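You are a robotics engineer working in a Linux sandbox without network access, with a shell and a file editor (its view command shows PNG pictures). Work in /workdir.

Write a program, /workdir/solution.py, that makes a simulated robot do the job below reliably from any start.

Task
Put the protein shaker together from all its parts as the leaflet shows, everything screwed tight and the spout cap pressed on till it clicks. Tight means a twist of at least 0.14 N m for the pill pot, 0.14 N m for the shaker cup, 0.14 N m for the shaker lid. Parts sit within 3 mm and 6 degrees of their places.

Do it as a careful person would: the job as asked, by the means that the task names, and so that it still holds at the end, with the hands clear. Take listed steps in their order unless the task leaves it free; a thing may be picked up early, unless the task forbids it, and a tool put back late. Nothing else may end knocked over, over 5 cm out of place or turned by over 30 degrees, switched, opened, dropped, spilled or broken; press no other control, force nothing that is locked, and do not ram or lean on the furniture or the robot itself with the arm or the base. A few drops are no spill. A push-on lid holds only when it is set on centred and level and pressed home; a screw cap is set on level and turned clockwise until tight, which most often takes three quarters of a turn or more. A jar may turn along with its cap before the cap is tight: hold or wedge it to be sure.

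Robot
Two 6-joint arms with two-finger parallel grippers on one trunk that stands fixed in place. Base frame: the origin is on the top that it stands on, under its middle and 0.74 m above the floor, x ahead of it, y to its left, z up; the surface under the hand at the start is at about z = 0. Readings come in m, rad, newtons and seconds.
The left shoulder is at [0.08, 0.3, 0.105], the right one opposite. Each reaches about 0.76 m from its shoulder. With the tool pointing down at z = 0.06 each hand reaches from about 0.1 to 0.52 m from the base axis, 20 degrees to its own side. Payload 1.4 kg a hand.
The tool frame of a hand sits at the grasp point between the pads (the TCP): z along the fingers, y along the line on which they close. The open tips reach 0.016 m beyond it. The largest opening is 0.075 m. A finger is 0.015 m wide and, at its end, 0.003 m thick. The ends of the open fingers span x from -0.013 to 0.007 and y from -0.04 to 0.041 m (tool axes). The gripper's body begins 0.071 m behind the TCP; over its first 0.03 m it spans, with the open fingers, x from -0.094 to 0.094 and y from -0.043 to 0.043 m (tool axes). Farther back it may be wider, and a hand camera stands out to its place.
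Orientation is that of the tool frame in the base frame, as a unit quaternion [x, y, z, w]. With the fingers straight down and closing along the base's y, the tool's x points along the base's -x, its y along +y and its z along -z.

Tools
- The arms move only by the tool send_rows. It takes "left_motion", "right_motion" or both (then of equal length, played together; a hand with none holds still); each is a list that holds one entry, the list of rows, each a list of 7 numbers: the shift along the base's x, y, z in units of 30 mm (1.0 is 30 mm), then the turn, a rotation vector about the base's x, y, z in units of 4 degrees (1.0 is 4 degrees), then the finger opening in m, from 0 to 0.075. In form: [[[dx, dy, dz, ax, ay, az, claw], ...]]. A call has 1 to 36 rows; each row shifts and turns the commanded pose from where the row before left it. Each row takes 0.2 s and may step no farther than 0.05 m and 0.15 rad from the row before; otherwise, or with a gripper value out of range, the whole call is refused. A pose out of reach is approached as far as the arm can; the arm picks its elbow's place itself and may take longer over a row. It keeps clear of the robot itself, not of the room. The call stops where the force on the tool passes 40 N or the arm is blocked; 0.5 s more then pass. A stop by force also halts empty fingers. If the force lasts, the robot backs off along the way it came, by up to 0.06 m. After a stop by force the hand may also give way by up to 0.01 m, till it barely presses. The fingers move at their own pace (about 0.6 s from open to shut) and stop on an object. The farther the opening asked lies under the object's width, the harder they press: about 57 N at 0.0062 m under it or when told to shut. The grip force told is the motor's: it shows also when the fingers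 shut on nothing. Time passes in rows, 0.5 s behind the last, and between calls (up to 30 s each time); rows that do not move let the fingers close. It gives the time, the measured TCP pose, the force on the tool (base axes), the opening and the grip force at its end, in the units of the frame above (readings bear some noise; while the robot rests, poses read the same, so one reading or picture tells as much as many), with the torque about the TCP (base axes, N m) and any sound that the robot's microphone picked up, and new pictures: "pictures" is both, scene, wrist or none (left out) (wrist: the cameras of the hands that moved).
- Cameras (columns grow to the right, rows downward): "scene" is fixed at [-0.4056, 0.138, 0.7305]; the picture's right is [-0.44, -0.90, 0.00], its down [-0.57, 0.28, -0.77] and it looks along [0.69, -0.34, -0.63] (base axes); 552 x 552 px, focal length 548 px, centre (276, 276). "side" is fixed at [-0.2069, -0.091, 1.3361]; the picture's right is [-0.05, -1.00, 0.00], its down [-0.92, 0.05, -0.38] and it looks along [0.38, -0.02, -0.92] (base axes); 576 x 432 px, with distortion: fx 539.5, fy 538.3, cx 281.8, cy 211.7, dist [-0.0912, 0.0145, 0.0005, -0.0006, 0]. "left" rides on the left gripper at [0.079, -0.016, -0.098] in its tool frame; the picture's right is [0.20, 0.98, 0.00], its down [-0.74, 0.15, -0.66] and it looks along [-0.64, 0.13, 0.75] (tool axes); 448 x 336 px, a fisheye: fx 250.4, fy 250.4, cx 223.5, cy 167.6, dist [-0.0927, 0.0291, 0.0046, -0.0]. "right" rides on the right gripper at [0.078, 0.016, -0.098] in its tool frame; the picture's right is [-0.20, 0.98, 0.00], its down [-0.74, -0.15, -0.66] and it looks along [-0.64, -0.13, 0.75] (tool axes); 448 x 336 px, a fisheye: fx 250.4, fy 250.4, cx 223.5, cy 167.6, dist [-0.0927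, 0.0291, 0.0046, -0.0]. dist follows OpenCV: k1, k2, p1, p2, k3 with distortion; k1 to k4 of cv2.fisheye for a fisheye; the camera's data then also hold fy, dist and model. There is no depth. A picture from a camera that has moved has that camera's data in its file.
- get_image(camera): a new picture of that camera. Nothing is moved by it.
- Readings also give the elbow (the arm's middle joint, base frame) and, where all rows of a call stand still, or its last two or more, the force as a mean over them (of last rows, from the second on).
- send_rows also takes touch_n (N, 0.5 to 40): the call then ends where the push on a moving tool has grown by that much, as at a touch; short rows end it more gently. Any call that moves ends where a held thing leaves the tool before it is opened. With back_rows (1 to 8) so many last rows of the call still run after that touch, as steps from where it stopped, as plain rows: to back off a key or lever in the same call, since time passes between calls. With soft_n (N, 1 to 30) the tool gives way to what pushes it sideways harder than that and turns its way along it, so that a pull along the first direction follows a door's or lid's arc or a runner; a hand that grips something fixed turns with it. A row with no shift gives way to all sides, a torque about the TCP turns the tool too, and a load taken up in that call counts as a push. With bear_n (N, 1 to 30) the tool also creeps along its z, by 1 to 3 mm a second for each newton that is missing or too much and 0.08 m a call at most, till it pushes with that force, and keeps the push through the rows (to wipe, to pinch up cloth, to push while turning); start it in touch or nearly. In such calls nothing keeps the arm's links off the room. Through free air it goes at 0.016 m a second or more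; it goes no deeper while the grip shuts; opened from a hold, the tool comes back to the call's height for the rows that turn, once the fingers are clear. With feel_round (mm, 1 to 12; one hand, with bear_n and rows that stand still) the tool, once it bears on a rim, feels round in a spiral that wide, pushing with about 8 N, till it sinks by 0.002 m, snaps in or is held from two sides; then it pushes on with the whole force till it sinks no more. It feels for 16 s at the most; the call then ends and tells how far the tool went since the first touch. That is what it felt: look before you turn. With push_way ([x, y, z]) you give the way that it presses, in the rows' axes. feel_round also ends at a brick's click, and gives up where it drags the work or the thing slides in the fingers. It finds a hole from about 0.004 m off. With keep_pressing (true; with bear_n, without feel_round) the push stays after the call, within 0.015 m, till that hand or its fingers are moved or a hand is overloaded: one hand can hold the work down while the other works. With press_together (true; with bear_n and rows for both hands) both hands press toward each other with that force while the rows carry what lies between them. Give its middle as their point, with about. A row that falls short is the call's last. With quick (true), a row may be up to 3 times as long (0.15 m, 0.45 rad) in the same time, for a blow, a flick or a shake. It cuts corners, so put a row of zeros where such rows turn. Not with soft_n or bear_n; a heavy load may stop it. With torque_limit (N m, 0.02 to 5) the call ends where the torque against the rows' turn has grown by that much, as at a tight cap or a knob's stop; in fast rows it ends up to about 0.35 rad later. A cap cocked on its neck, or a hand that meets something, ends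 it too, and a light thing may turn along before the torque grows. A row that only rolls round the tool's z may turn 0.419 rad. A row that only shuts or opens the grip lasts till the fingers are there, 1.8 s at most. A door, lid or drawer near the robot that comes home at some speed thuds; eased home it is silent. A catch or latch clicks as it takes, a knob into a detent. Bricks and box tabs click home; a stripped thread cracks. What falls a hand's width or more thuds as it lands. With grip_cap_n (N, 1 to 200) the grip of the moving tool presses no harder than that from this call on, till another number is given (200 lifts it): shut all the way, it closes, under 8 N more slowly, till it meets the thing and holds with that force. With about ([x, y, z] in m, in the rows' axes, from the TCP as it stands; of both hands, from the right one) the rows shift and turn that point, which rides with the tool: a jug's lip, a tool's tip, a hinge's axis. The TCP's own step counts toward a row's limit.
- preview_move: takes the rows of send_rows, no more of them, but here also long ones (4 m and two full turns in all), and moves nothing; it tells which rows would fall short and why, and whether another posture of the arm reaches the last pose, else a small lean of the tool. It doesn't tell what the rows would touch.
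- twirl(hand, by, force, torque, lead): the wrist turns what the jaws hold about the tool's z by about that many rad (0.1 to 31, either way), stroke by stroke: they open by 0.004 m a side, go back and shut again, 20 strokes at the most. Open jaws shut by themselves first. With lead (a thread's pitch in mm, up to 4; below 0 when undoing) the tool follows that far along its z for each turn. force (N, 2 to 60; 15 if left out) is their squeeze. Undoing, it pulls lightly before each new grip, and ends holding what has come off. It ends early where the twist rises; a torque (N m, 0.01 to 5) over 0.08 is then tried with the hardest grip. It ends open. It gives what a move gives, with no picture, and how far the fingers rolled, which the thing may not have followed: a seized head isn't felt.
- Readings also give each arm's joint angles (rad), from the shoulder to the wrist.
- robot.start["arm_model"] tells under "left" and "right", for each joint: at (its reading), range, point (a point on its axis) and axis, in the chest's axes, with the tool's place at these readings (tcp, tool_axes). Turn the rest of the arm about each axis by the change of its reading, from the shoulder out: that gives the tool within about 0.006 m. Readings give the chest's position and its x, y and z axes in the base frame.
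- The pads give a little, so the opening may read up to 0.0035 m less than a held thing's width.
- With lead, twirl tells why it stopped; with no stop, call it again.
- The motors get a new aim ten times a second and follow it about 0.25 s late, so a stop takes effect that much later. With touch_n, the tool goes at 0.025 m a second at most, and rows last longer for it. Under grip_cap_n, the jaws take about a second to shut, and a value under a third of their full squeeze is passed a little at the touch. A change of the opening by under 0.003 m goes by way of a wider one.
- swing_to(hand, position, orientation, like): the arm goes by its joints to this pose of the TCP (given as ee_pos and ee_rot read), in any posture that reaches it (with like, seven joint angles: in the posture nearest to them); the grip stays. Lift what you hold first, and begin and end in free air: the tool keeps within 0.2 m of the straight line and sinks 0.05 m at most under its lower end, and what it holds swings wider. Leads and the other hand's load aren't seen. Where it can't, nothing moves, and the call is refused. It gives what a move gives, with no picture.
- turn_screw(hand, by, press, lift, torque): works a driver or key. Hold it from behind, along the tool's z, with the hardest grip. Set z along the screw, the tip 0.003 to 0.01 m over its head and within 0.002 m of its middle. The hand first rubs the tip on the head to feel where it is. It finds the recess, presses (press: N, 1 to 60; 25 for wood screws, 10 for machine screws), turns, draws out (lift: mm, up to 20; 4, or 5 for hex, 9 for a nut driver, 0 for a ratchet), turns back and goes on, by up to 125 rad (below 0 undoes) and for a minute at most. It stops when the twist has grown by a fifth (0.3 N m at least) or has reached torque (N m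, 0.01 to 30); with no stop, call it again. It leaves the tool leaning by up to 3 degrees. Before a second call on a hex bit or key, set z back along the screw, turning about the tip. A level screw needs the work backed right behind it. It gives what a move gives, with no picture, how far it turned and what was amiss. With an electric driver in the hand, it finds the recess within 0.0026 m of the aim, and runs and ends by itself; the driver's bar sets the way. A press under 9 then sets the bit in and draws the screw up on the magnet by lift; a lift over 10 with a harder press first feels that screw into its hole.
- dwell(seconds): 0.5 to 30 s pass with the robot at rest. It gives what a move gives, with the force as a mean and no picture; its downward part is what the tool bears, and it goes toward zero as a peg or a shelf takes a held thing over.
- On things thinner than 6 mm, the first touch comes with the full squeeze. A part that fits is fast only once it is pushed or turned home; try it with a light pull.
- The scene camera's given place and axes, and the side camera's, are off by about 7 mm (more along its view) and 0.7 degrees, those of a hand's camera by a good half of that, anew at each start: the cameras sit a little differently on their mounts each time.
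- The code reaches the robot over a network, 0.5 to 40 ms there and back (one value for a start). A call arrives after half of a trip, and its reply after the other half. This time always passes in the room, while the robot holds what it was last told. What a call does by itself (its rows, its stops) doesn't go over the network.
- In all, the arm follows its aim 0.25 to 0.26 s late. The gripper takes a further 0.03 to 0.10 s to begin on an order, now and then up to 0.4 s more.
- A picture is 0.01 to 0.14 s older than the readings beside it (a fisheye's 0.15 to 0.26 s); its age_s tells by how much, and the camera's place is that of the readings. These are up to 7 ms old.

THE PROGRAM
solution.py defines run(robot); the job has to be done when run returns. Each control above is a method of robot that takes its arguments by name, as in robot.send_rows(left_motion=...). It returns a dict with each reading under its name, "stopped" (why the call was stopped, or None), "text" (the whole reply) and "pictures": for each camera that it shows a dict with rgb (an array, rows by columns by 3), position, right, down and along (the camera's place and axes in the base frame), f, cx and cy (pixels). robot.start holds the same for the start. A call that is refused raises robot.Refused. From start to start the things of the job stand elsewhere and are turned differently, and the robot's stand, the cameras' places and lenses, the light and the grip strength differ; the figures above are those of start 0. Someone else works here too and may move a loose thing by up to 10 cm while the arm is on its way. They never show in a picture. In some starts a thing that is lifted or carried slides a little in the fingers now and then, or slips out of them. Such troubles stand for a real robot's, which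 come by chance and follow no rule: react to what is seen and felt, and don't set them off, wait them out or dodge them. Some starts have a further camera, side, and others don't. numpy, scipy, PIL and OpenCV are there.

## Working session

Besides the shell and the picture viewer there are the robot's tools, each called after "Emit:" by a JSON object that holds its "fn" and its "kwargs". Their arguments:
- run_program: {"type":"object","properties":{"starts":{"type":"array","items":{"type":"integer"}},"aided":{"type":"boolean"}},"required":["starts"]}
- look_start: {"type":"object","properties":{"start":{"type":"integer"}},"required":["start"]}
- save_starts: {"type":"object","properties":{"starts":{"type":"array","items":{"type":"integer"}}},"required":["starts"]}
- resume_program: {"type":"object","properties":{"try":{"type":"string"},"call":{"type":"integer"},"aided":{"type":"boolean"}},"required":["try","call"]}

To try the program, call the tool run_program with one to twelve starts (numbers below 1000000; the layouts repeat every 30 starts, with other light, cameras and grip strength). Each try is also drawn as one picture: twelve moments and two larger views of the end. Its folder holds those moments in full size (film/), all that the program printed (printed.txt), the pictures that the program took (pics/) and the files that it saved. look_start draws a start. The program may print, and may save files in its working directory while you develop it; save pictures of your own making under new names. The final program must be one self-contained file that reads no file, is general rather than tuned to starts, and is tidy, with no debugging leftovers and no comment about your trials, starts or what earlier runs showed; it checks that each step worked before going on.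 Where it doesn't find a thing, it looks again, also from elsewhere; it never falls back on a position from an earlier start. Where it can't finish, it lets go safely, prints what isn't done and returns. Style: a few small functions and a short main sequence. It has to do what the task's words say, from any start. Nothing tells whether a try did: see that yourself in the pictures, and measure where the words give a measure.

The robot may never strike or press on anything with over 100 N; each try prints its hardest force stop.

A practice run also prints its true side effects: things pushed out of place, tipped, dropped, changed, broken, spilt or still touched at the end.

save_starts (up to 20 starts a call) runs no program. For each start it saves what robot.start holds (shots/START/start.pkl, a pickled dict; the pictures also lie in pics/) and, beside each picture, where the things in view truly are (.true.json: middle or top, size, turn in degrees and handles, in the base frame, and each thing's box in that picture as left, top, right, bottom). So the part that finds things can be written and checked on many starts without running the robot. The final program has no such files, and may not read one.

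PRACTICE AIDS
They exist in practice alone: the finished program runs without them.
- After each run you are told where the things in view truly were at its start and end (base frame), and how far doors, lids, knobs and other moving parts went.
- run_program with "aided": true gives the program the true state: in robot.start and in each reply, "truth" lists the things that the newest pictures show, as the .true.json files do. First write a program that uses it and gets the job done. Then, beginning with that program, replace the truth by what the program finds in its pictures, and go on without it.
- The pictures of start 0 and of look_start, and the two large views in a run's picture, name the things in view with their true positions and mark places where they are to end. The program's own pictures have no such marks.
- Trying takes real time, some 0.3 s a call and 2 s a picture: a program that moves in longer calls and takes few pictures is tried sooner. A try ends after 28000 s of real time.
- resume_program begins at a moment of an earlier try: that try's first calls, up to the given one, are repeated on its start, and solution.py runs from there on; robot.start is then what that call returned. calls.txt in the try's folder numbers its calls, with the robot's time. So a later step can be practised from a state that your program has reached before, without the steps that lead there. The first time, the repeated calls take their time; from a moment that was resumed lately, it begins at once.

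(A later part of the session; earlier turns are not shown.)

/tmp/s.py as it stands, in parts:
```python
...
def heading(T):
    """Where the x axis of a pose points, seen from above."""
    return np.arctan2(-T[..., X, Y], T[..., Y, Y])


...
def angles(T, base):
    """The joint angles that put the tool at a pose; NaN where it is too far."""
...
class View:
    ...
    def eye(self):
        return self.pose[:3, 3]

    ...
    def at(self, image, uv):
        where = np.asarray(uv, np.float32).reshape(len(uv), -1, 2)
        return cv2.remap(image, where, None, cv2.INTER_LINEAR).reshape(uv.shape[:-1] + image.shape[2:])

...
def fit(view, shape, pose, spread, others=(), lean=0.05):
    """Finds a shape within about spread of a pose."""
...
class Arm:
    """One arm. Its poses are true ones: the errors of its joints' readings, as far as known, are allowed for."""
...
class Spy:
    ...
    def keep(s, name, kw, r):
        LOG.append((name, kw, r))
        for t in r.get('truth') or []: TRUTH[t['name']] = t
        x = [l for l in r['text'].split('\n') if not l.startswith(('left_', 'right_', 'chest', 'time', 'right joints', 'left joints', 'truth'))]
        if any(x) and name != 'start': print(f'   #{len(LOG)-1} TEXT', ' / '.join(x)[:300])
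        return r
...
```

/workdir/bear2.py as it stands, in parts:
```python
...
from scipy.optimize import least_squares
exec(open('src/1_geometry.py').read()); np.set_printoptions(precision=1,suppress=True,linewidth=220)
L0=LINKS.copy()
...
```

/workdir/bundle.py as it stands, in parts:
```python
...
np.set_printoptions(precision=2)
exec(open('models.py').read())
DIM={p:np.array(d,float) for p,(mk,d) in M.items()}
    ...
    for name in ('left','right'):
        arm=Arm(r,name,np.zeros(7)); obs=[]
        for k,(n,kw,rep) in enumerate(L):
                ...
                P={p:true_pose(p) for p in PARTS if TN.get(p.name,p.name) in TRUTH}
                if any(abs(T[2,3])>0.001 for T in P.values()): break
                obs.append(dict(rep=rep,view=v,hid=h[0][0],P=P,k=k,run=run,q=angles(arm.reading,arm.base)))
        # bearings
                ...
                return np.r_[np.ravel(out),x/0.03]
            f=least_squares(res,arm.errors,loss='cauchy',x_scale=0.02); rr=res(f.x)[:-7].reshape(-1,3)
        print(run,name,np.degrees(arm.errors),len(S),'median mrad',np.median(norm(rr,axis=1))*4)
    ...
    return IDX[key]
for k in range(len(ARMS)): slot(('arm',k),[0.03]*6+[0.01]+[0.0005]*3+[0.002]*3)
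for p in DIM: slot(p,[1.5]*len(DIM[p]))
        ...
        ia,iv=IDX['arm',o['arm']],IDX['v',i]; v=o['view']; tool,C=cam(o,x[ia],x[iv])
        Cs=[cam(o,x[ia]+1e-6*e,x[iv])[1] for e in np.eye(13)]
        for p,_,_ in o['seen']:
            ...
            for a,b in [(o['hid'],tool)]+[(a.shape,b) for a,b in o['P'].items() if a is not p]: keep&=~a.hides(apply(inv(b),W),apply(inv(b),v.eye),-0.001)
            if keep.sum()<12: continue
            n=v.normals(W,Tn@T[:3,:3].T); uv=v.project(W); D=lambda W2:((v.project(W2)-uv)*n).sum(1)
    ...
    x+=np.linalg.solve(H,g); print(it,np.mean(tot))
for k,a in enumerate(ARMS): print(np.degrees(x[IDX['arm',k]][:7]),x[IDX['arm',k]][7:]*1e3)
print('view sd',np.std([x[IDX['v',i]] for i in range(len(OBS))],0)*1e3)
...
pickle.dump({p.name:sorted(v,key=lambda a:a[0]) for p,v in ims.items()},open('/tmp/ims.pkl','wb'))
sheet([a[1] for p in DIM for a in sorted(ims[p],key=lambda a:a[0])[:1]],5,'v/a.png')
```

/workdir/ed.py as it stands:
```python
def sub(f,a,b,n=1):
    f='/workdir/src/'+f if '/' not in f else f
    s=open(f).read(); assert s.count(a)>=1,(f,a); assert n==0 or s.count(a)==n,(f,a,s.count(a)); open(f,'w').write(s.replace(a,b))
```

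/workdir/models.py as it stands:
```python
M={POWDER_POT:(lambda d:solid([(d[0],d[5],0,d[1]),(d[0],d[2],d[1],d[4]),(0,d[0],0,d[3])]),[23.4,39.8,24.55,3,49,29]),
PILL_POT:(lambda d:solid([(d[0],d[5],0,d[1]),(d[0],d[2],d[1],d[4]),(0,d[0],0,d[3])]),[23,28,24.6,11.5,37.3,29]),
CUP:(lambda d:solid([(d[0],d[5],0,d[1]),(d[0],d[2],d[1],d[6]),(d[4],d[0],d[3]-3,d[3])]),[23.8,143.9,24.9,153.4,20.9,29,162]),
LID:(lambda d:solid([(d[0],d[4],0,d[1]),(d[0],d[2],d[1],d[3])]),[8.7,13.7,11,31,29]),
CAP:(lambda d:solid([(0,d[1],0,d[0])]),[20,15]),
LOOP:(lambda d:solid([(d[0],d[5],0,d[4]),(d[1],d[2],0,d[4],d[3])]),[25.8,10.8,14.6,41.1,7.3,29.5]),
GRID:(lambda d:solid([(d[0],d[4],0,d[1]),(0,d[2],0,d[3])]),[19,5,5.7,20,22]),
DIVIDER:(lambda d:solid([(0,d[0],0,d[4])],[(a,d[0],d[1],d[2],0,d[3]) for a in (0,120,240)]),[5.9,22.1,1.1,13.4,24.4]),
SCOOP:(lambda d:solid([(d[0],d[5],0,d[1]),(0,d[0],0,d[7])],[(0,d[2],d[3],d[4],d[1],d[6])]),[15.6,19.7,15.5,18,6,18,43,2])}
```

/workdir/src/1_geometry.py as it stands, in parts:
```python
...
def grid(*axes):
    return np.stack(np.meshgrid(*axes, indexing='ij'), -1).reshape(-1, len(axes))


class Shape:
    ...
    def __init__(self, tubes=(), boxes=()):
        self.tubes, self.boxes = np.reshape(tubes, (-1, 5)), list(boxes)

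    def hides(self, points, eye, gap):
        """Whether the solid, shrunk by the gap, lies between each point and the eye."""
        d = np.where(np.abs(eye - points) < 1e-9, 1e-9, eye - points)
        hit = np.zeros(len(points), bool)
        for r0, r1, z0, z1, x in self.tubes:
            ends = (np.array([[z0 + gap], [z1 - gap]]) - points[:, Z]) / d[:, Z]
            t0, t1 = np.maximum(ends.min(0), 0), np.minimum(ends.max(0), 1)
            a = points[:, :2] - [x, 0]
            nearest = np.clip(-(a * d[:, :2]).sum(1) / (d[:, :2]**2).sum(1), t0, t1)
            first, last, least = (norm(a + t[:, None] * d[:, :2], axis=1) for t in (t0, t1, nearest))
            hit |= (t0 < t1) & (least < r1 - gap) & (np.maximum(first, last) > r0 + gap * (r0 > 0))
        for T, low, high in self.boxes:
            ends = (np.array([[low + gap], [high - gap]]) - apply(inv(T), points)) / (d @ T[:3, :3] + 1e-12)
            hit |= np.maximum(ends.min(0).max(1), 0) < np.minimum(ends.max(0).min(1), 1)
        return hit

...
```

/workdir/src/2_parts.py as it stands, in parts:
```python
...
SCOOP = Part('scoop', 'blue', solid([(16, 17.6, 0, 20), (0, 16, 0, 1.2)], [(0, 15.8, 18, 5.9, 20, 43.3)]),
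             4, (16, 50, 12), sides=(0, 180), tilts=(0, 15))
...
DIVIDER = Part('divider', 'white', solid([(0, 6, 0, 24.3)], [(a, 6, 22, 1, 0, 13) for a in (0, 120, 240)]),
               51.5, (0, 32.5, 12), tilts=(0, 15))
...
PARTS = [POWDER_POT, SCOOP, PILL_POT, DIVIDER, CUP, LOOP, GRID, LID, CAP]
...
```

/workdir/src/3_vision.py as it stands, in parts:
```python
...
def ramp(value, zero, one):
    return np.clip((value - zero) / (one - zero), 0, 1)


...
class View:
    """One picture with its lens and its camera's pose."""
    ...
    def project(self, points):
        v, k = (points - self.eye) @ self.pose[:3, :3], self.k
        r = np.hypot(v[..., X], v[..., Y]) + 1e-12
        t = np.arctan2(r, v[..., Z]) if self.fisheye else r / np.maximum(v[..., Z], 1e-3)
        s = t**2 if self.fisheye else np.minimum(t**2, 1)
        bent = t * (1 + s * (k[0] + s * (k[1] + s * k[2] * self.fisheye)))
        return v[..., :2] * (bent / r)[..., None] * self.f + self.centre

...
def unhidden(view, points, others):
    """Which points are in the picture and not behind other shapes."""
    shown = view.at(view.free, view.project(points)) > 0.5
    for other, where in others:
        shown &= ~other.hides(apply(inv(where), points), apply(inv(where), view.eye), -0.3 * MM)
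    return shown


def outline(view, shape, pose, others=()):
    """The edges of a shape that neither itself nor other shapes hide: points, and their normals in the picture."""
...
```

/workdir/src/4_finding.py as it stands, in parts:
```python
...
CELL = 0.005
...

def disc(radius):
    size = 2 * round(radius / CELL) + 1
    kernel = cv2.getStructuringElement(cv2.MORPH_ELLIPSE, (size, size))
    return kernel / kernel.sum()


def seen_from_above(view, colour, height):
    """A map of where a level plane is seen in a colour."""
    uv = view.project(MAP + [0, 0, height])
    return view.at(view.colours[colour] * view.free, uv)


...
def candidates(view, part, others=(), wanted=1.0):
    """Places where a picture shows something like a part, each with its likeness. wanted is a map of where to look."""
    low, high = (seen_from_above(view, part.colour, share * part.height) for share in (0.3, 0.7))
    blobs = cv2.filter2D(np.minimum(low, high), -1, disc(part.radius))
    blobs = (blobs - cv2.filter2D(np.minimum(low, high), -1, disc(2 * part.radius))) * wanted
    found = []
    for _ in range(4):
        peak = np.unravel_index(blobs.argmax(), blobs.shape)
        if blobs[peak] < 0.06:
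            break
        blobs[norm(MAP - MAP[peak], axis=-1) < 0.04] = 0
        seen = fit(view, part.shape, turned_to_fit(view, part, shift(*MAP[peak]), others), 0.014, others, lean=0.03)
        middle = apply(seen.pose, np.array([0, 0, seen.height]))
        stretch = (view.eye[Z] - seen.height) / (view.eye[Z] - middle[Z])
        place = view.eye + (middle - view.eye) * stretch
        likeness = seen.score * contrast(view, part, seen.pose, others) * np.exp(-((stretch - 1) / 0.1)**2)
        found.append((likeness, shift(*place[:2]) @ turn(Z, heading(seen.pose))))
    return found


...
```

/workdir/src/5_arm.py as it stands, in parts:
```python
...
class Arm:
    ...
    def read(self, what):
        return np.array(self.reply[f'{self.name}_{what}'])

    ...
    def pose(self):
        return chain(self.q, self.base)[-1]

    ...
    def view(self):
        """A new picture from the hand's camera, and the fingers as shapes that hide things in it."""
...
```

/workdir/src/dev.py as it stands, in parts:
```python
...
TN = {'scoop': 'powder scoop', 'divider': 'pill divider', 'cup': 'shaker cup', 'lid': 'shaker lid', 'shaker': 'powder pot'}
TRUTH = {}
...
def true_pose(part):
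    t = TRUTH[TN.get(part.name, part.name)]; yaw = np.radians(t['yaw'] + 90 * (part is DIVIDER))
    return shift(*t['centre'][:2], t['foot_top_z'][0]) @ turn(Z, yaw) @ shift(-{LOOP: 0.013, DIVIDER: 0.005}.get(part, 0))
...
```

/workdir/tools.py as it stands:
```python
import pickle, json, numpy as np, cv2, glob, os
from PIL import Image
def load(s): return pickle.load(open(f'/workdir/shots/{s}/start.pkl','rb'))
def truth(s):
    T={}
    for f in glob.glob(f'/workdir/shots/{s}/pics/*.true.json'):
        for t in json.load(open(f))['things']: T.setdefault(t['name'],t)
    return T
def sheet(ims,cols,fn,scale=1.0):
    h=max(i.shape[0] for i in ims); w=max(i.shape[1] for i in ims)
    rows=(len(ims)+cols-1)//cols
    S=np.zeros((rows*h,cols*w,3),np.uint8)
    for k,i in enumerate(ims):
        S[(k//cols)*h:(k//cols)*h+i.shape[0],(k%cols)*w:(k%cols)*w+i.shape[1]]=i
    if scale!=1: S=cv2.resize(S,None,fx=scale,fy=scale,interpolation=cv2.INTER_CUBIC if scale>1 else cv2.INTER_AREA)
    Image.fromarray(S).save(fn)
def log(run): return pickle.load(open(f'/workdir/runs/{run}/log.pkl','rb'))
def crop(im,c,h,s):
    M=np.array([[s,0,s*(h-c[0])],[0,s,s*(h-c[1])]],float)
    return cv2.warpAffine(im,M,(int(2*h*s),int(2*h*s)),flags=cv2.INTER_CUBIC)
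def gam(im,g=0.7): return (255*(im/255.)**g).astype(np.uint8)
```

View /workdir/v/a.png

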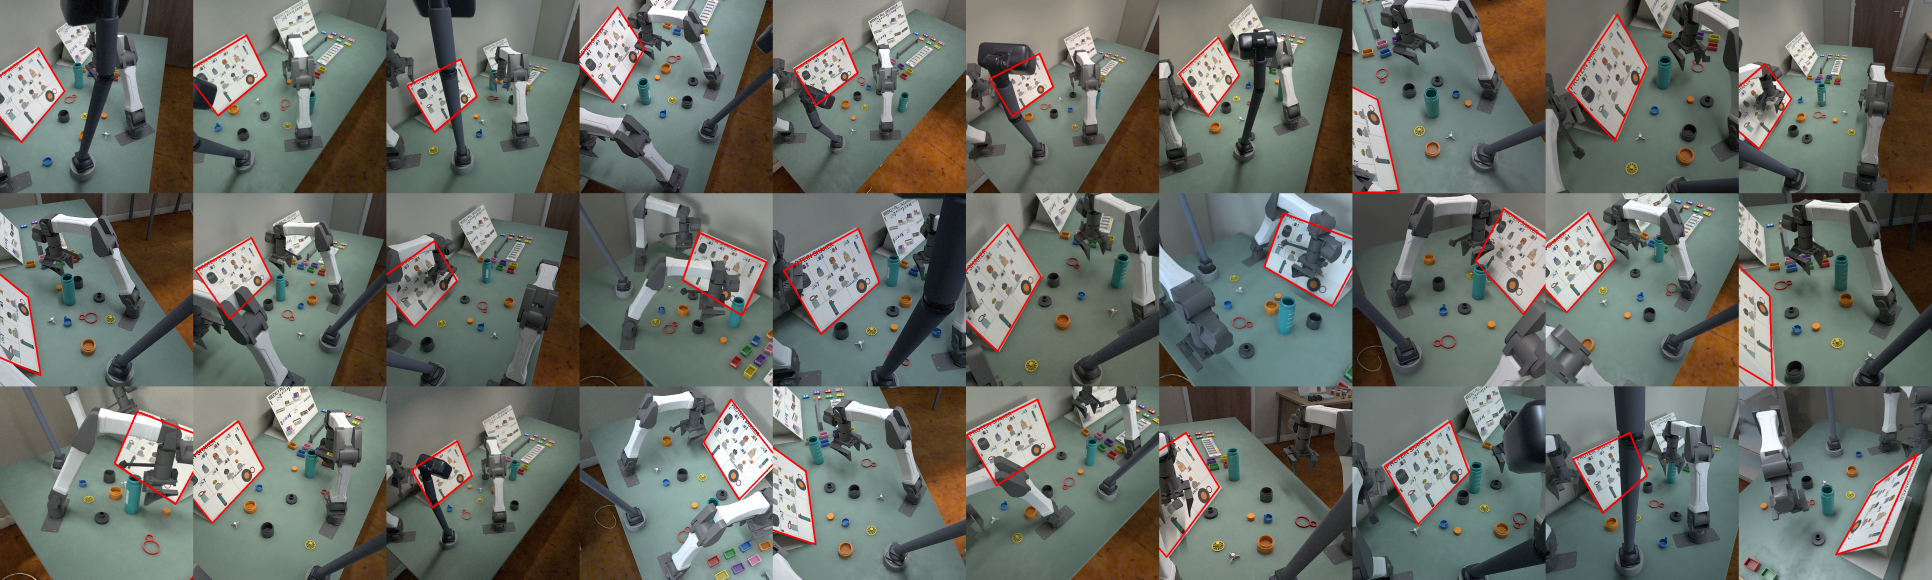

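```bash
cd /workdir && cat > det.py <<'E'
from tools import *; import sys,time
REPLAY=True
exec(''.join(open(f).read() for f in sorted(glob.glob('src/[1-5]_*.py')))); run=None; exec(open('src/dev.py').read()); np.set_printoptions(precision=2,suppress=True)
class R0: pass
def views(a):
    if a.isdigit():
        st=load(int(a)); TRUTH.update(truth(int(a)))
        for c in ('scene','side'): yield (a,c),View(st['pictures'][c]),[]
    else:
        L=log(a); r=R0(); r.start=L[0][2]; TRUTH.update({t['name']:t for t in r.start['truth']}); A=[Arm(r,n,ERRORS.copy()) for n in('left','right')]
        for k,(_,kw,rep) in list(enumerate(L))[1:28]:
            for arm in A:
                if arm.name in (rep.get('pictures') or {}): r.send_rows=lambda **kw:rep; yield ((a,k),*arm.view())
OUT=[]; t0=time.time(); n=0
for a in sys.argv[2:]:
    TRUTH.clear()
    for tag,v,h in views(a):
        n+=1
        for p in PARTS:
            if TN.get(p.name,p.name) not in TRUTH: continue
            T=true_pose(p); ok=unhidden(v,T[None,:3,3]+[0,0,p.height/2],h)[0]
            OUT.append((tag,p.name,ok,norm(T[:3,3]-v.eye),[(l,norm((c-T)[:2,3]),c[:2,3],gam(crop(np.clip(v.image,0,255).astype(np.uint8),v.project(c[:3,3]+[0,0,p.height/2]),40,2)),heading(inv(T)@c)) for l,c in candidates(v,p,h)]))
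print((time.time()-t0)/n,'s/view'); pickle.dump(OUT,open(sys.argv[1],'wb'))
E
cat > det2.py <<'E'
from tools import *; import sys
np.set_printoptions(precision=2,suppress=True,linewidth=200)
O=pickle.load(open(sys.argv[1],'rb')); ims=[]
for name in dict.fromkeys(o[1] for o in O):
    R=[o for o in O if o[1]==name]; good=[max([c[0] for c in o[4] if c[1]<0.05]+[0]) for o in R if o[2] and (o[3]<0.45 or o[0][0].isdigit())]
    bad=sorted([c for o in R for c in o[4] if c[1]>=0.05],key=lambda c:-c[0]); g=[c for o in R for c in o[4] if c[1]<0.05 and c[0]>0.15]
    print(name.ljust(12),len(good),'true',np.percentile(good,[10,25,50,90]),'false',np.array([c[0] for c in bad[:6]]),'err',np.percentile([c[1] for c in g],[50,95])*1e3,'yaw',np.percentile([abs(np.degrees(c[4])) for c in g],[50,80,95]) if name in('scoop','carry loop') else '')
    ims+=[c[3] for c in bad[:4]]
sheet(ims,12,'v/a.png')
E
(python3 det.py /tmp/d1 $(seq 0 29) & python3 det.py /tmp/d2 014_start9 014_start0 015_start3 015_start12 015_start4; wait); python3 det2.py /tmp/d1; cp v/a.png v/b.png; python3 det2.py /tmp/d2; python3 -c "
from tools import *
sheet([np.array(Image.open('v/'+k+'.png')) for k in 'ba'],1,'v/a.png')"
```

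```text
1.0182629783948263 s/view
1.1086502909660338 s/view
powder pot   60 true [0.23 0.33 0.37 0.47] false [0.32 0.32 0.3  0.29 0.29 0.29] err [10.87 28.05] yaw 
scoop        60 true [0.14 0.3  0.35 0.43] false [0.3  0.23 0.22 0.19 0.18 0.18] err [10.87 24.3 ] yaw [ 36.14  75.05 140.09]
pill pot     60 true [0.22 0.37 0.4  0.49] false [0.21 0.2  0.2  0.19 0.19 0.18] err [10.13 25.06] yaw 
powder pot   41 true [0.07 0.21 0.3  0.38] false [0.16 0.15 0.15 0.13 0.13 0.13] err [18.69 34.74] yaw 
scoop        33 true [0.   0.2  0.29 0.37] false [0.24 0.22 0.2  0.2  0.19 0.19] err [13.64 44.33] yaw [  9.95  40.04 122.95]
pill pot     36 true [0.19 0.29 0.36 0.45] false [0.24 0.18 0.17 0.16 0.16 0.16] err [21.47 32.66] yaw Traceback (most recent call last):
  File "/workdir/det2.py", line 7, in <module>
    print(name.ljust(12),len(good),'true',np.percentile(good,[10,25,50,90]),'false',np.array([c[0] for c in bad[:6]]),'err',np.percentile([c[1] for c in g],[50,95])*1e3,'yaw',np.percentile([abs(np.degrees(c[4])) for c in g],[50,80,95]) if name in('scoop','carry loop') else '')
                                                                                                                            ~~~~~~~~~~~~~^^^^^^^^^^^^^^^^^^^^^^^^^^^
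    return _quantile_unchecked(
        a, q, axis, out, overwrite_input, method, keepdims, weights)
    return _ureduce(a,
                    func=_quantile_ureduce_func,
    ...<5 lines>...
                    overwrite_input=overwrite_input,
                    method=method)
    r = func(a, **kwargs)
    result = _quantile(arr,
                       quantiles=q,
    ...<2 lines>...
                       out=out,
                       weights=wgt)
    slices_having_nans = np.isnan(arr[-1, ...])
                                  ~~~^^^^^^^^^
IndexError: index -1 is out of bounds for axis 0 with size 0
Traceback (most recent call last):
  File "/workdir/det2.py", line 7, in <module>
    print(name.ljust(12),len(good),'true',np.percentile(good,[10,25,50,90]),'false',np.array([c[0] for c in bad[:6]]),'err',np.percentile([c[1] for c in g],[50,95])*1e3,'yaw',np.percentile([abs(np.degrees(c[4])) for c in g],[50,80,95]) if name in('scoop','carry loop') else '')
                                                                                                                            ~~~~~~~~~~~~~^^^^^^^^^^^^^^^^^^^^^^^^^^^
IndexError: index -1 is out of bounds for axis 0 with size 0
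```

View /workdir/v/a.png

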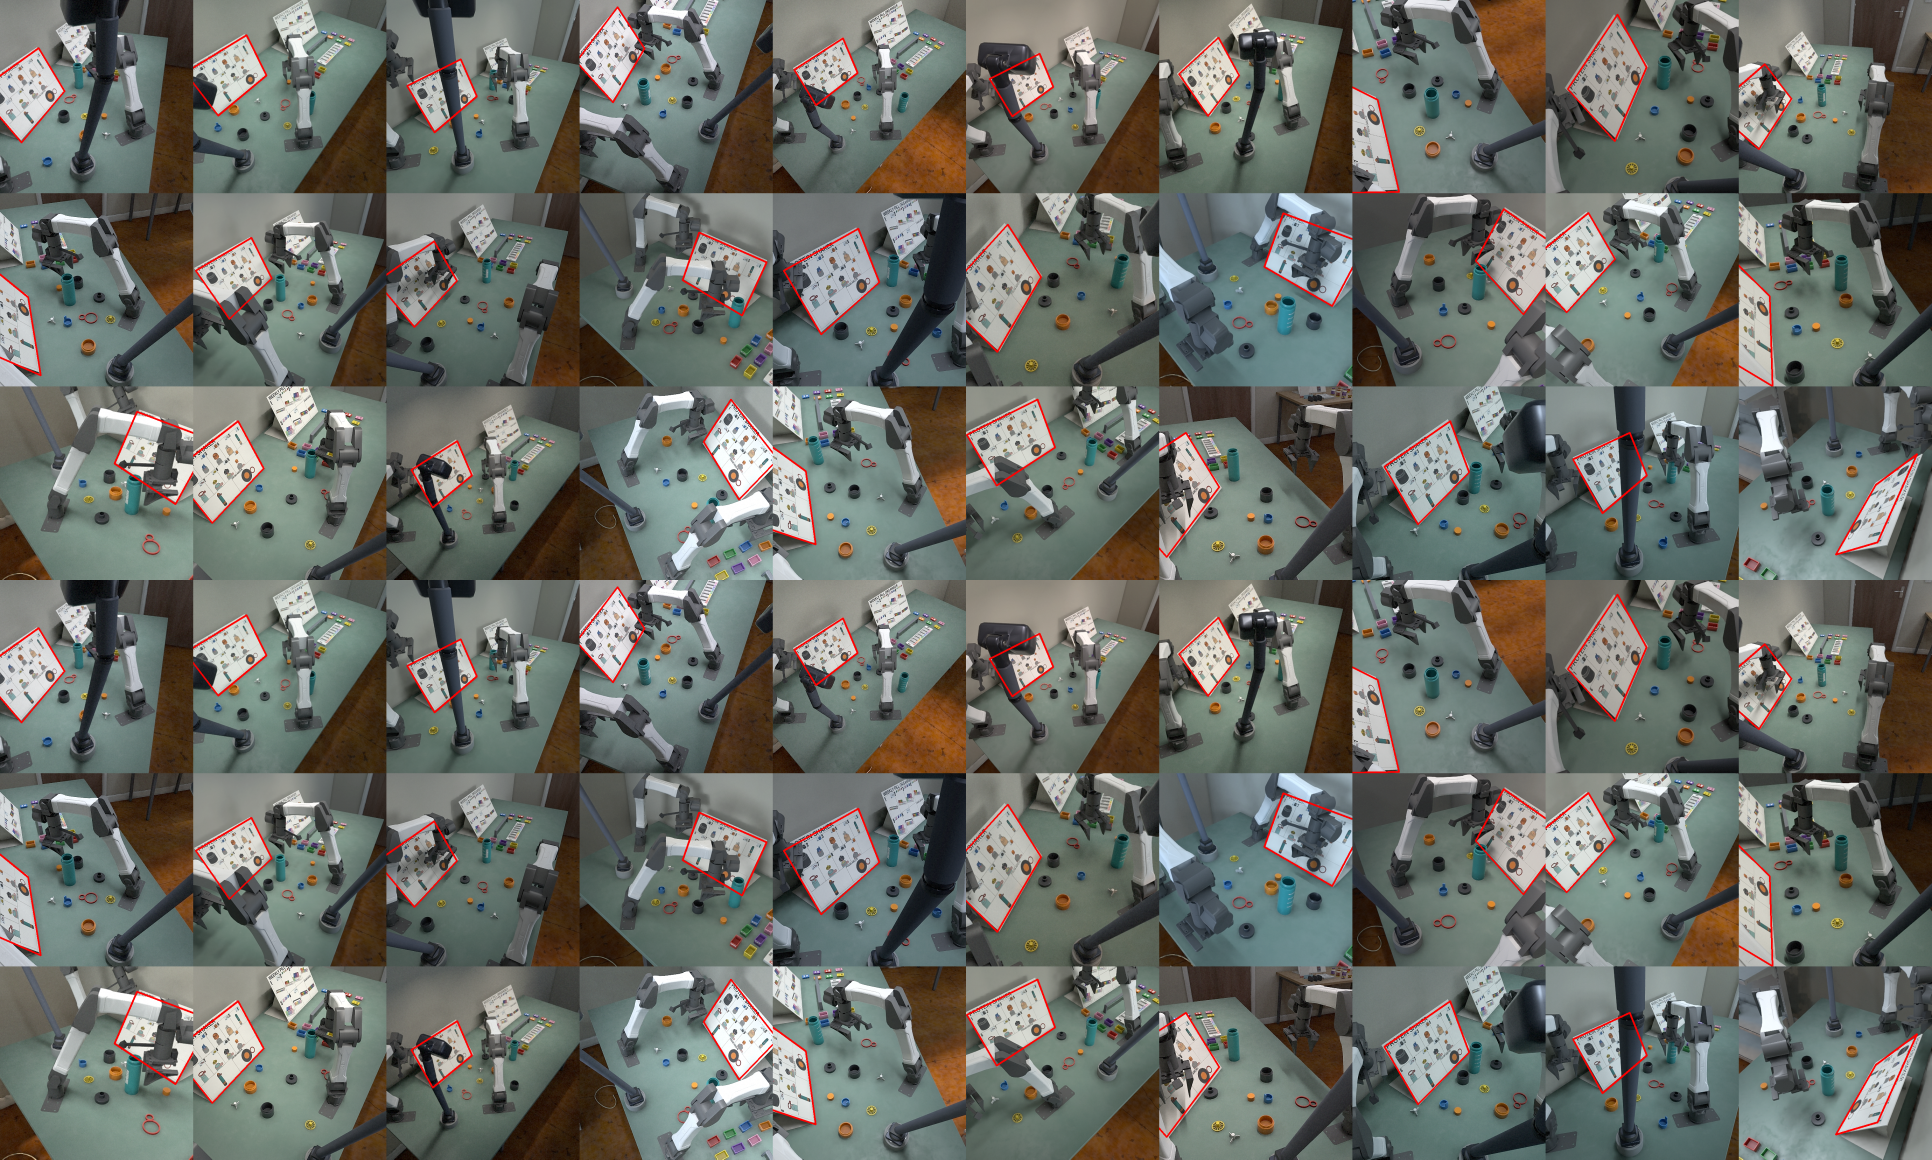

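```bash
cd /workdir && python3 - <<'E'
from ed import sub
sub('1_geometry.py','''        self.tubes, self.boxes = np.reshape(tubes, (-1, 5)), list(boxes)
''','''        self.tubes, self.boxes = np.reshape(tubes, (-1, 5)), list(boxes)
        rims = [(side, radii[side], round(z, 6), x) for *radii, z0, z1, x in self.tubes
                for side in (0, 1) for z in (z0, z1)]
        self.rims = [rim[1:] for rim in rims if rim[1] and rims.count(rim) == 1]
''')
sub('1_geometry.py','''        for r0, r1, z0, z1, x in self.tubes:
            for r, z in grid([r0, r1] if r0 else [r1], [z0, z1]):
                a = np.linspace(0, 2 * np.pi, int(2 * np.pi * r / step) + 4, endpoint=False)
                found.append((np.c_[x + r * np.cos(a), r * np.sin(a), z + 0 * a], np.c_[-np.sin(a), np.cos(a), 0 * a]))
''','''        for r, z, x in self.rims:
            a = np.linspace(0, 2 * np.pi, int(2 * np.pi * r / step) + 4, endpoint=False)
            found.append((np.c_[x + r * np.cos(a), r * np.sin(a), z + 0 * a], np.c_[-np.sin(a), np.cos(a), 0 * a]))
        for _, r1, z0, z1, x in self.tubes:
''')
sub('4_finding.py','''    low, high = (seen_from_above(view, part.colour, share * part.height) for share in (0.3, 0.7))
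    blobs = cv2.filter2D(np.minimum(low, high), -1, disc(part.radius))
    blobs = (blobs - cv2.filter2D(np.minimum(low, high), -1, disc(2 * part.radius))) * wanted
''','''    colour = np.minimum(*(seen_from_above(view, part.colour, share * part.height) for share in (0.3, 0.7)))
    blobs = cv2.filter2D(colour, -1, disc(part.radius)) - cv2.filter2D(colour, -1, disc(2 * part.radius))
    blobs *= ramp(cv2.filter2D(seen_from_above(view, 'green', 0), -1, disc(part.radius + 0.03)), 0.15, 0.55) * wanted
''')
sub('4_finding.py',"blobs[peak] < 0.06","blobs[peak] < 0.03")
sub('./det2.py',"and c[0]>0.15]","and c[0]>0.1]")
E
sed -i 's/round(z, 6), x)/round(z, 9), x)/' src/1_geometry.py
(python3 det.py /tmp/d1 $(seq 0 29) & python3 det.py /tmp/d2 014_start9 014_start0 015_start3 015_start12 015_start4; wait); python3 det2.py /tmp/d1 2>&1 | tail -9; cp v/a.png v/b.png; python3 det2.py /tmp/d2 2>&1 | tail -9; python3 -c "
from tools import *
import pickle
S=[a[1] for a in pickle.load(open('/tmp/ims.pkl','rb'))['scoop'][:12]]
sheet([np.array(Image.open('v/'+k+'.png')) for k in 'ba'],1,'v/a.png',0.8)"
```

```text
0.885347330570221 s/view
1.040965457757314 s/view
powder pot   60 true [0.23 0.34 0.42 0.53] false [0.34 0.26 0.23 0.22 0.22 0.21] err [11.07 28.  ] yaw 
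scoop        60 true [0.08 0.3  0.34 0.44] false [0.3  0.24 0.23 0.19 0.18 0.17] err [10.84 24.29] yaw [ 37.34  80.37 159.44]
pill pot     60 true [0.   0.36 0.44 0.53] false [0.21 0.21 0.2  0.19 0.18 0.18] err [10.48 25.11] yaw 
divider      60 true [0. 0. 0. 0.] false [0.13 0.12 0.11 0.1  0.1  0.1 ] err [16.24 16.24] yaw 
cup          60 true [0.   0.16 0.35 0.47] false [0.47 0.15 0.14 0.13 0.13 0.12] err [12.35 43.59] yaw 
carry loop   60 true [0.   0.04 0.25 0.52] false [0.1  0.1  0.09 0.08 0.08 0.08] err [ 9.94 29.34] yaw [ 0.87  5.62 10.78]
mixing grid  60 true [0.01 0.14 0.22 0.31] false [0.13 0.12 0.11 0.09 0.08 0.08] err [10.61 31.7 ] yaw 
lid          60 true [0.   0.   0.39 0.59] false [0.34 0.27 0.26 0.22 0.21 0.2 ] err [10.35 23.32] yaw 
spout cap    60 true [0.   0.45 0.56 0.66] false [0.21 0.19 0.19 0.16 0.15 0.14] err [ 9.94 23.1 ] yaw 
powder pot   41 true [0.08 0.28 0.35 0.45] false [0.18 0.16 0.16 0.14 0.14 0.13] err [19.64 36.55] yaw 
scoop        33 true [0.   0.2  0.29 0.37] false [0.24 0.22 0.2  0.19 0.19 0.18] err [19.77 47.09] yaw [ 13.81  57.   140.29]
pill pot     36 true [0.15 0.3  0.4  0.5 ] false [0.23 0.21 0.19 0.16 0.16 0.16] err [21.83 33.58] yaw 
divider      41 true [0. 0. 0. 0.] false [0.22 0.15 0.15 0.13 0.12 0.11] err [33.66 33.66] yaw 
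cup          16 true [0.03 0.11 0.15 0.46] false [0.24 0.21 0.19 0.17 0.16 0.16] err [22.93 40.98] yaw 
carry loop   31 true [0.18 0.27 0.41 0.53] false [0.18 0.17 0.14 0.1  0.09 0.09] err [18.97 44.31] yaw [  5.86  96.15 155.1 ]
mixing grid  40 true [0.11 0.18 0.25 0.33] false [0.23 0.21 0.14 0.14 0.11 0.1 ] err [15.46 31.43] yaw 
lid          28 true [0.16 0.3  0.4  0.52] false [0.29 0.26 0.2  0.19 0.19 0.18] err [19.96 43.66] yaw 
spout cap    42 true [0.33 0.47 0.57 0.68] false [0.45 0.31 0.29 0.28 0.28 0.25] err [11.26 41.27] yaw 
```

```bash
cd /workdir && cat > t.py <<'E'
from tools import *; import sys,time
REPLAY=True
exec(''.join(open(f).read() for f in sorted(glob.glob('src/[1-5]_*.py')))); run=None; exec(open('src/dev.py').read())
ims=[]
for s in range(0,12):
    st=load(s); TRUTH.update(truth(s)); v=View(st['pictures']['scene']); uv=v.project(true_pose(DIVIDER)[:3,3])
    ims.append(np.vstack([gam(crop(st['pictures']['scene']['rgb'],uv,26,3)),crop((np.dstack([v.colours['white'],v.colours['green'],v.colours['paper']])*255).astype(np.uint8),uv,26,3)]))
A=np.hstack(ims); ims=[]
for run in ('015_start3','015_start4','015_start12','014_start0'):
    L=log(run); r=lambda:0; r.start=L[0][2]; AR=[Arm(r,n,ERRORS.copy()) for n in('left','right')]
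    for k,(_,kw,rep) in enumerate(L):
        for arm in AR:
            if k and arm.name in (rep.get('pictures') or {}):
                r.send_rows=lambda **kw:rep; arm.reply=rep; TRUTH.update({t['name']:t for t in rep['truth']}); T=true_pose(SCOOP)
                if norm(T[:2,3]-arm.pose[:2,3])<0.04 and arm.pose[2,3]<0.12:
                    v,h=arm.view(); s=fit(v,SCOOP.shape,T,0.03,h); u=v.project(outline(v,SCOOP.shape,s.pose,h)[0]); c=(u.min(0)+u.max(0))/2
                    im=gam(crop(rep['pictures'][arm.name]['rgb'],c,39,4)).copy(); raw=im.copy()
                    for a in (u-c+39)*4: cv2.circle(im,(int(a[0]),int(a[1])),1,(255,255,0),-1)
                    ims.append(np.vstack([raw,im]))
sheet([A,np.hstack(ims[::2][:6])],1,'v/a.png')
E
python3 t.py
```

```text
(no output)
```

View /workdir/v/a.png

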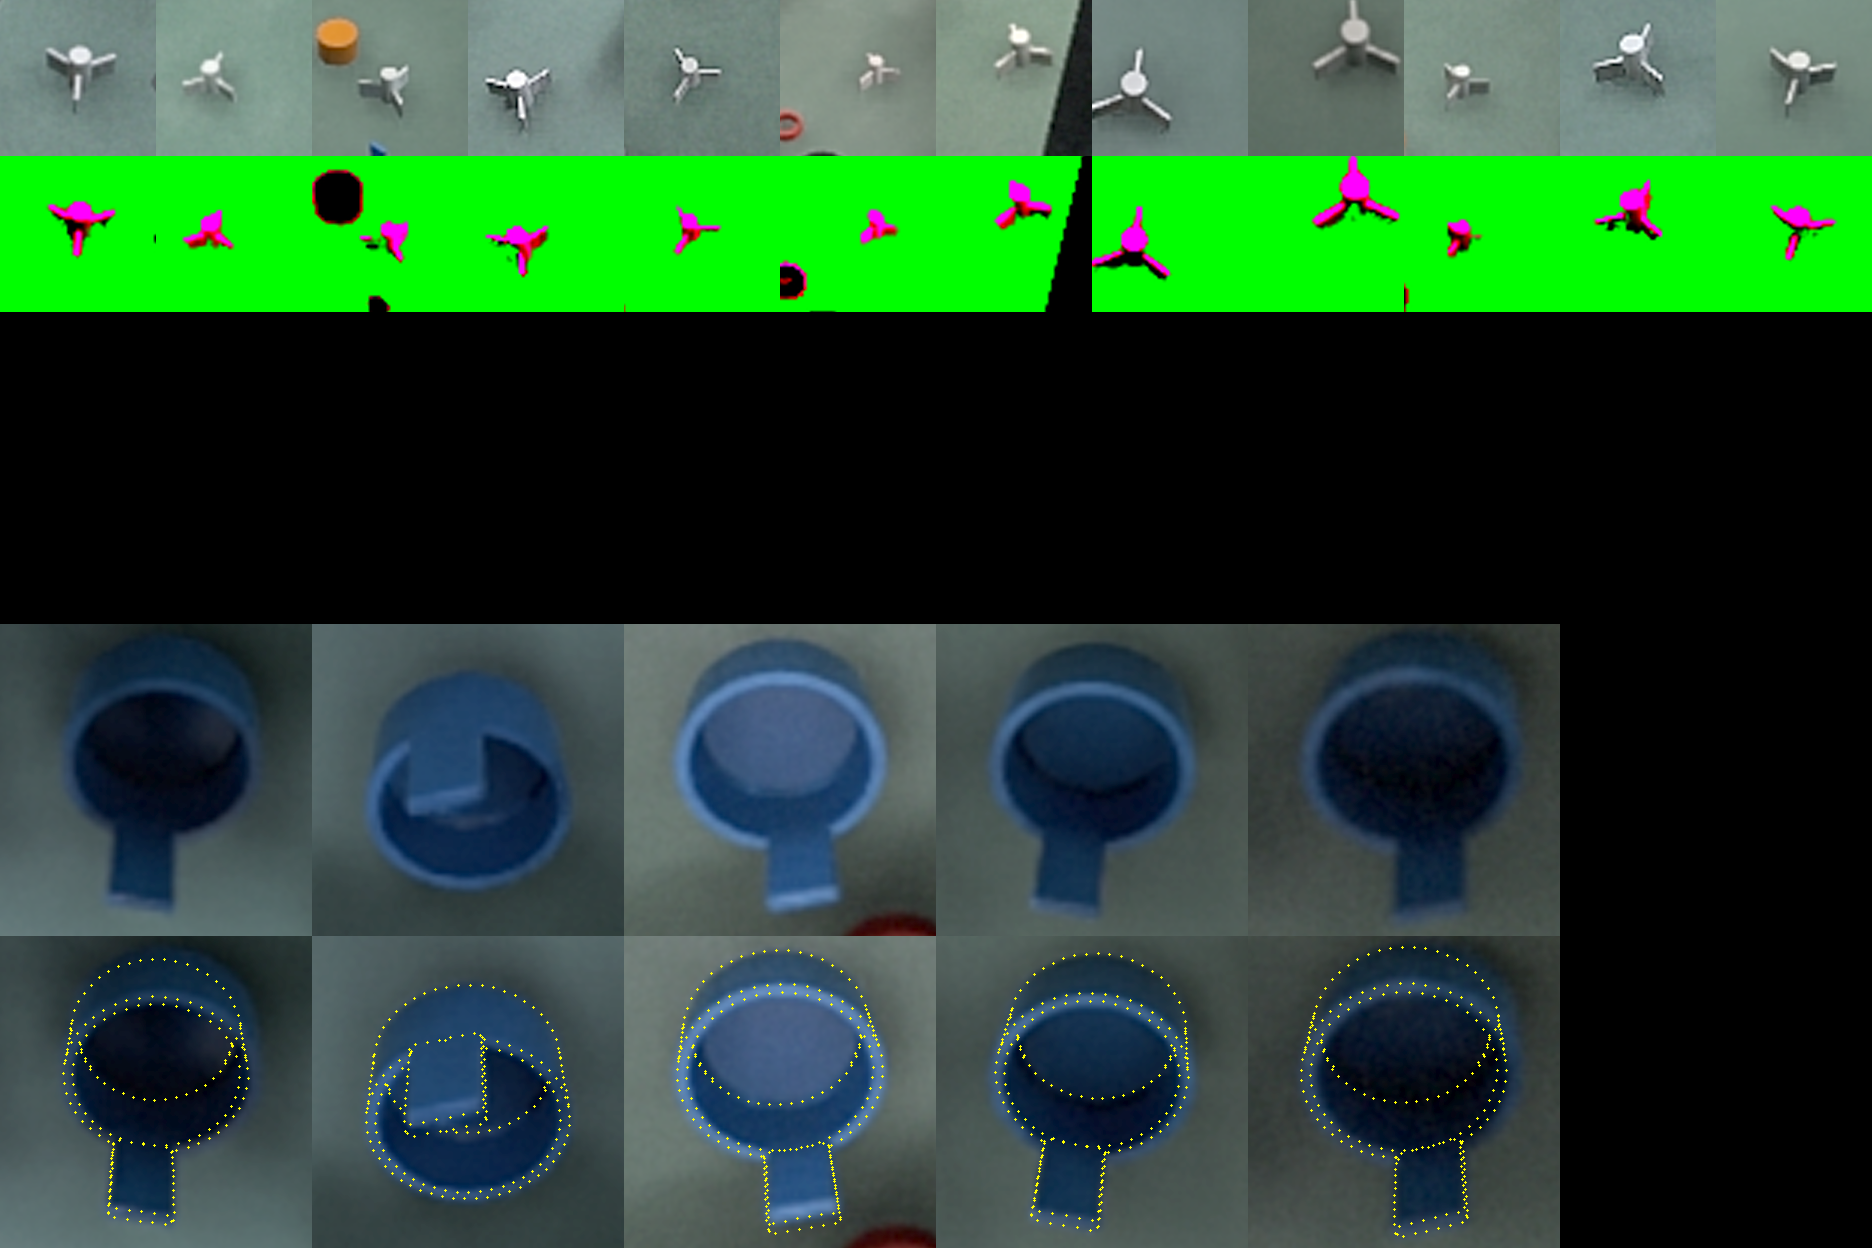

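```bash
cd /workdir && python3 - <<'E'
from ed import sub
sub('4_finding.py','''    blobs = cv2.filter2D(colour, -1, disc(part.radius)) - cv2.filter2D(colour, -1, disc(2 * part.radius))
    blobs *= ramp(cv2.filter2D(seen_from_above(view, 'green', 0), -1, disc(part.radius + 0.03)), 0.15, 0.55) * wanted
''','''    blobs = ring_mean(colour, 0, part.radius) - 2 * ring_mean(colour, part.radius + 0.005, part.radius + 0.02)
    blobs *= ramp(ring_mean(seen_from_above(view, 'green', 0), part.radius, part.radius + 0.03), 0.2, 0.7) * wanted
''')
sub('4_finding.py','''def disc(radius):
    size = 2 * round(radius / CELL) + 1
    kernel = cv2.getStructuringElement(cv2.MORPH_ELLIPSE, (size, size))
    return kernel / kernel.sum()
''','''def ring_mean(values, inner, outer):
    """For each cell of a map, the mean over a ring round it."""
    steps = CELL * np.arange(-round(outer / CELL), round(outer / CELL) + 1)
    radii = np.hypot(steps, steps[:, None])
    ring = (inner <= radii) & (radii <= outer)
    return cv2.filter2D(values, -1, ring / ring.sum())
''')
s=open('bundle.py').read()
s=s.replace("Arm(r,name,np.zeros(7))","Arm(r,name,ERRORS.copy())").replace("angles(arm.reading,arm.base)","angles(arm.reading,arm.plinth)")
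s=s.replace("x/0.03]","(x-ERRORS)/ERROR_SPREAD]").replace("x_scale=0.02","x_scale=ERROR_SPREAD").replace("[:-7]","[:-12]").replace("[0.03]*6+[0.01]+[0.0005]*3+[0.002]*3","list(3*ERROR_SPREAD)+[0.001]*3+[0.003]*3")
s=s.replace("[:7]","[:12]").replace("[7:]","[12:]").replace("np.eye(13)","np.eye(18)").replace("if any(abs(T[2,3])>0.001 for T in P.values()): break","").replace("for k,a in enumerate(ARMS): print","for k,a in enumerate(ARMS[:0]): print")
s=s.replace("sorted(ims[p],key=lambda a:a[0])[:1]],5","sorted(ims[p],key=lambda a:abs(a[0]-0.15))[:1]],5").replace("if keep.sum()<12: continue","if keep.sum()<25 or (v.at(v.free,v.project(W))<0.5).any(): continue")
open('bundle.py','w').write(s)
s=open('models.py').read().replace("[23.4,39.8,24.55,3,49,29]","[23.2,39.8,25,3,49,29]").replace("[8.7,13.7,11,31,29]","[8.7,14.3,11,32,29]")
open('models.py','w').write(s)
E
(python3 bundle.py 014_start9 014_start0 015_start3 015_start12 015_start4 2>&1 | grep -v '^0\|^[1-5] ' > /tmp/1 & python3 det.py /tmp/d2 014_start9 014_start0 015_start3 015_start12 015_start4; python3 det.py /tmp/d1 $(seq 0 29); wait); cat /tmp/1; cp v/a.png v/c.png;  python3 det2.py /tmp/d1 2>&1 | tail -9; python3 det2.py /tmp/d2 2>&1 | tail -9
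```

```text
0.9770463307698568 s/view
0.7946972529093425 s/view
/workdir/bundle.py:93: RuntimeWarning: Mean of empty slice.
  print(p.name,DIM[p]+x[IDX[p]],'depth %% near %.1f+-%.1f (%d) far %.1f+-%.1f score %.2f'%(100*r[near,1].mean(),100*r[near,1].std(),near.sum(),100*r[~near,1].mean(),100*r[~near,1].std(),r[:,2].mean()))
numpy/_core/_methods.py:144: RuntimeWarning: invalid value encountered in scalar divide
  ret = ret.dtype.type(ret / rcount)
numpy/_core/_methods.py:222: RuntimeWarning: Degrees of freedom <= 0 for slice
  ret = _var(a, axis=axis, dtype=dtype, out=out, ddof=ddof,
numpy/_core/_methods.py:180: RuntimeWarning: invalid value encountered in divide
  arrmean = um.true_divide(arrmean, div, out=arrmean,
numpy/_core/_methods.py:214: RuntimeWarning: invalid value encountered in scalar divide
  ret = ret.dtype.type(ret / rcount)
6 0.529732702832958
view sd [0.23 0.44 0.19 0.57 0.44 0.71]
powder pot [23.14 38.24 23.22  2.67 48.51 28.78] depth % near -0.1+-0.2 (19) far 0.4+-0.3 score 0.55
pill pot [22.86 27.77 24.41 11.81 37.27 29.03] depth % near -0.1+-0.3 (17) far 0.2+-0.5 score 0.53
cup [ 22.86 144.36  24.37 154.    19.55  28.62 162.35] depth % near nan+-nan (0) far 0.1+-0.6 score 0.57
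lid [ 8.8  13.75 10.35 31.5  28.94] depth % near 0.0+-0.2 (12) far 0.1+-0.3 score 0.56
spout cap [18.72 14.93] depth % near -0.0+-0.4 (27) far 0.0+-0.4 score 0.73
carry loop [25.77 10.64 14.57 41.42  6.98 29.64] depth % near 0.1+-0.2 (9) far 0.1+-0.2 score 0.59
mixing grid [19.08  4.25  5.7  18.86 22.18] depth % near 0.2+-0.2 (23) far -0.2+-0.3 score 0.57
divider [ 5.97 21.78  1.27 12.86 23.46] depth % near 0.0+-0.6 (15) far -0.1+-0.2 score 0.45
scoop [15.74 20.38 15.26 16.9   5.89 17.89 41.31  0.92] depth % near -0.3+-0.7 (12) far 0.5+-0.5 score 0.47
powder pot   60 true [0.23 0.34 0.42 0.53] false [0.34 0.26 0.24 0.23 0.23 0.22] err [11.24 27.99] yaw 
scoop        60 true [0.08 0.29 0.34 0.44] false [0.31 0.24 0.21 0.19 0.18 0.16] err [10.84 24.29] yaw [ 33.3   77.46 159.44]
pill pot     60 true [0.   0.36 0.44 0.53] false [0.22 0.21 0.2  0.2  0.18 0.18] err [10.28 25.16] yaw 
divider      60 true [0.   0.   0.   0.22] false [0.15 0.13 0.13 0.12 0.11 0.11] err [15.65 33.58] yaw 
cup          60 true [0.   0.15 0.32 0.44] false [0.47 0.15 0.15 0.14 0.13 0.13] err [13.85 40.5 ] yaw 
carry loop   60 true [0.   0.   0.1  0.48] false [0.11 0.09 0.08 0.08 0.07 0.07] err [13.02 26.55] yaw [  0.87   8.86 138.53]
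mixing grid  60 true [0.01 0.15 0.22 0.31] false [0.13 0.12 0.11 0.1  0.08 0.07] err [10.58 22.26] yaw 
lid          60 true [0.   0.   0.39 0.59] false [0.34 0.27 0.21 0.21 0.21 0.21] err [10.25 23.01] yaw 
spout cap    60 true [0.01 0.45 0.56 0.66] false [0.24 0.23 0.19 0.18 0.17 0.17] err [ 9.94 23.1 ] yaw 
powder pot   41 true [0.04 0.25 0.34 0.45] false [0.18 0.18 0.16 0.15 0.15 0.14] err [18.14 33.81] yaw 
scoop        33 true [0.01 0.22 0.29 0.36] false [0.24 0.22 0.22 0.2  0.19 0.18] err [18.48 47.25] yaw [ 13.86  49.15 135.36]
pill pot     36 true [0.18 0.33 0.41 0.5 ] false [0.21 0.2  0.19 0.16 0.14 0.13] err [21.52 33.6 ] yaw 
divider      41 true [0.   0.   0.03 0.21] false [0.23 0.22 0.17 0.15 0.12 0.12] err [12.97 41.11] yaw 
cup          16 true [0.02 0.09 0.13 0.46] false [0.23 0.2  0.2  0.18 0.16 0.16] err [21.14 45.65] yaw 
carry loop   31 true [0.08 0.12 0.27 0.46] false [0.2  0.18 0.17 0.15 0.11 0.1 ] err [20.55 46.7 ] yaw [  5.49 125.3  156.72]
mixing grid  40 true [0.12 0.18 0.25 0.33] false [0.23 0.21 0.14 0.14 0.13 0.12] err [14.71 31.45] yaw 
lid          28 true [0.24 0.34 0.4  0.52] false [0.29 0.27 0.23 0.2  0.19 0.19] err [18.1  43.33] yaw 
spout cap    42 true [0.33 0.47 0.57 0.68] false [0.45 0.31 0.29 0.28 0.27 0.25] err [11.27 41.13] yaw 
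```

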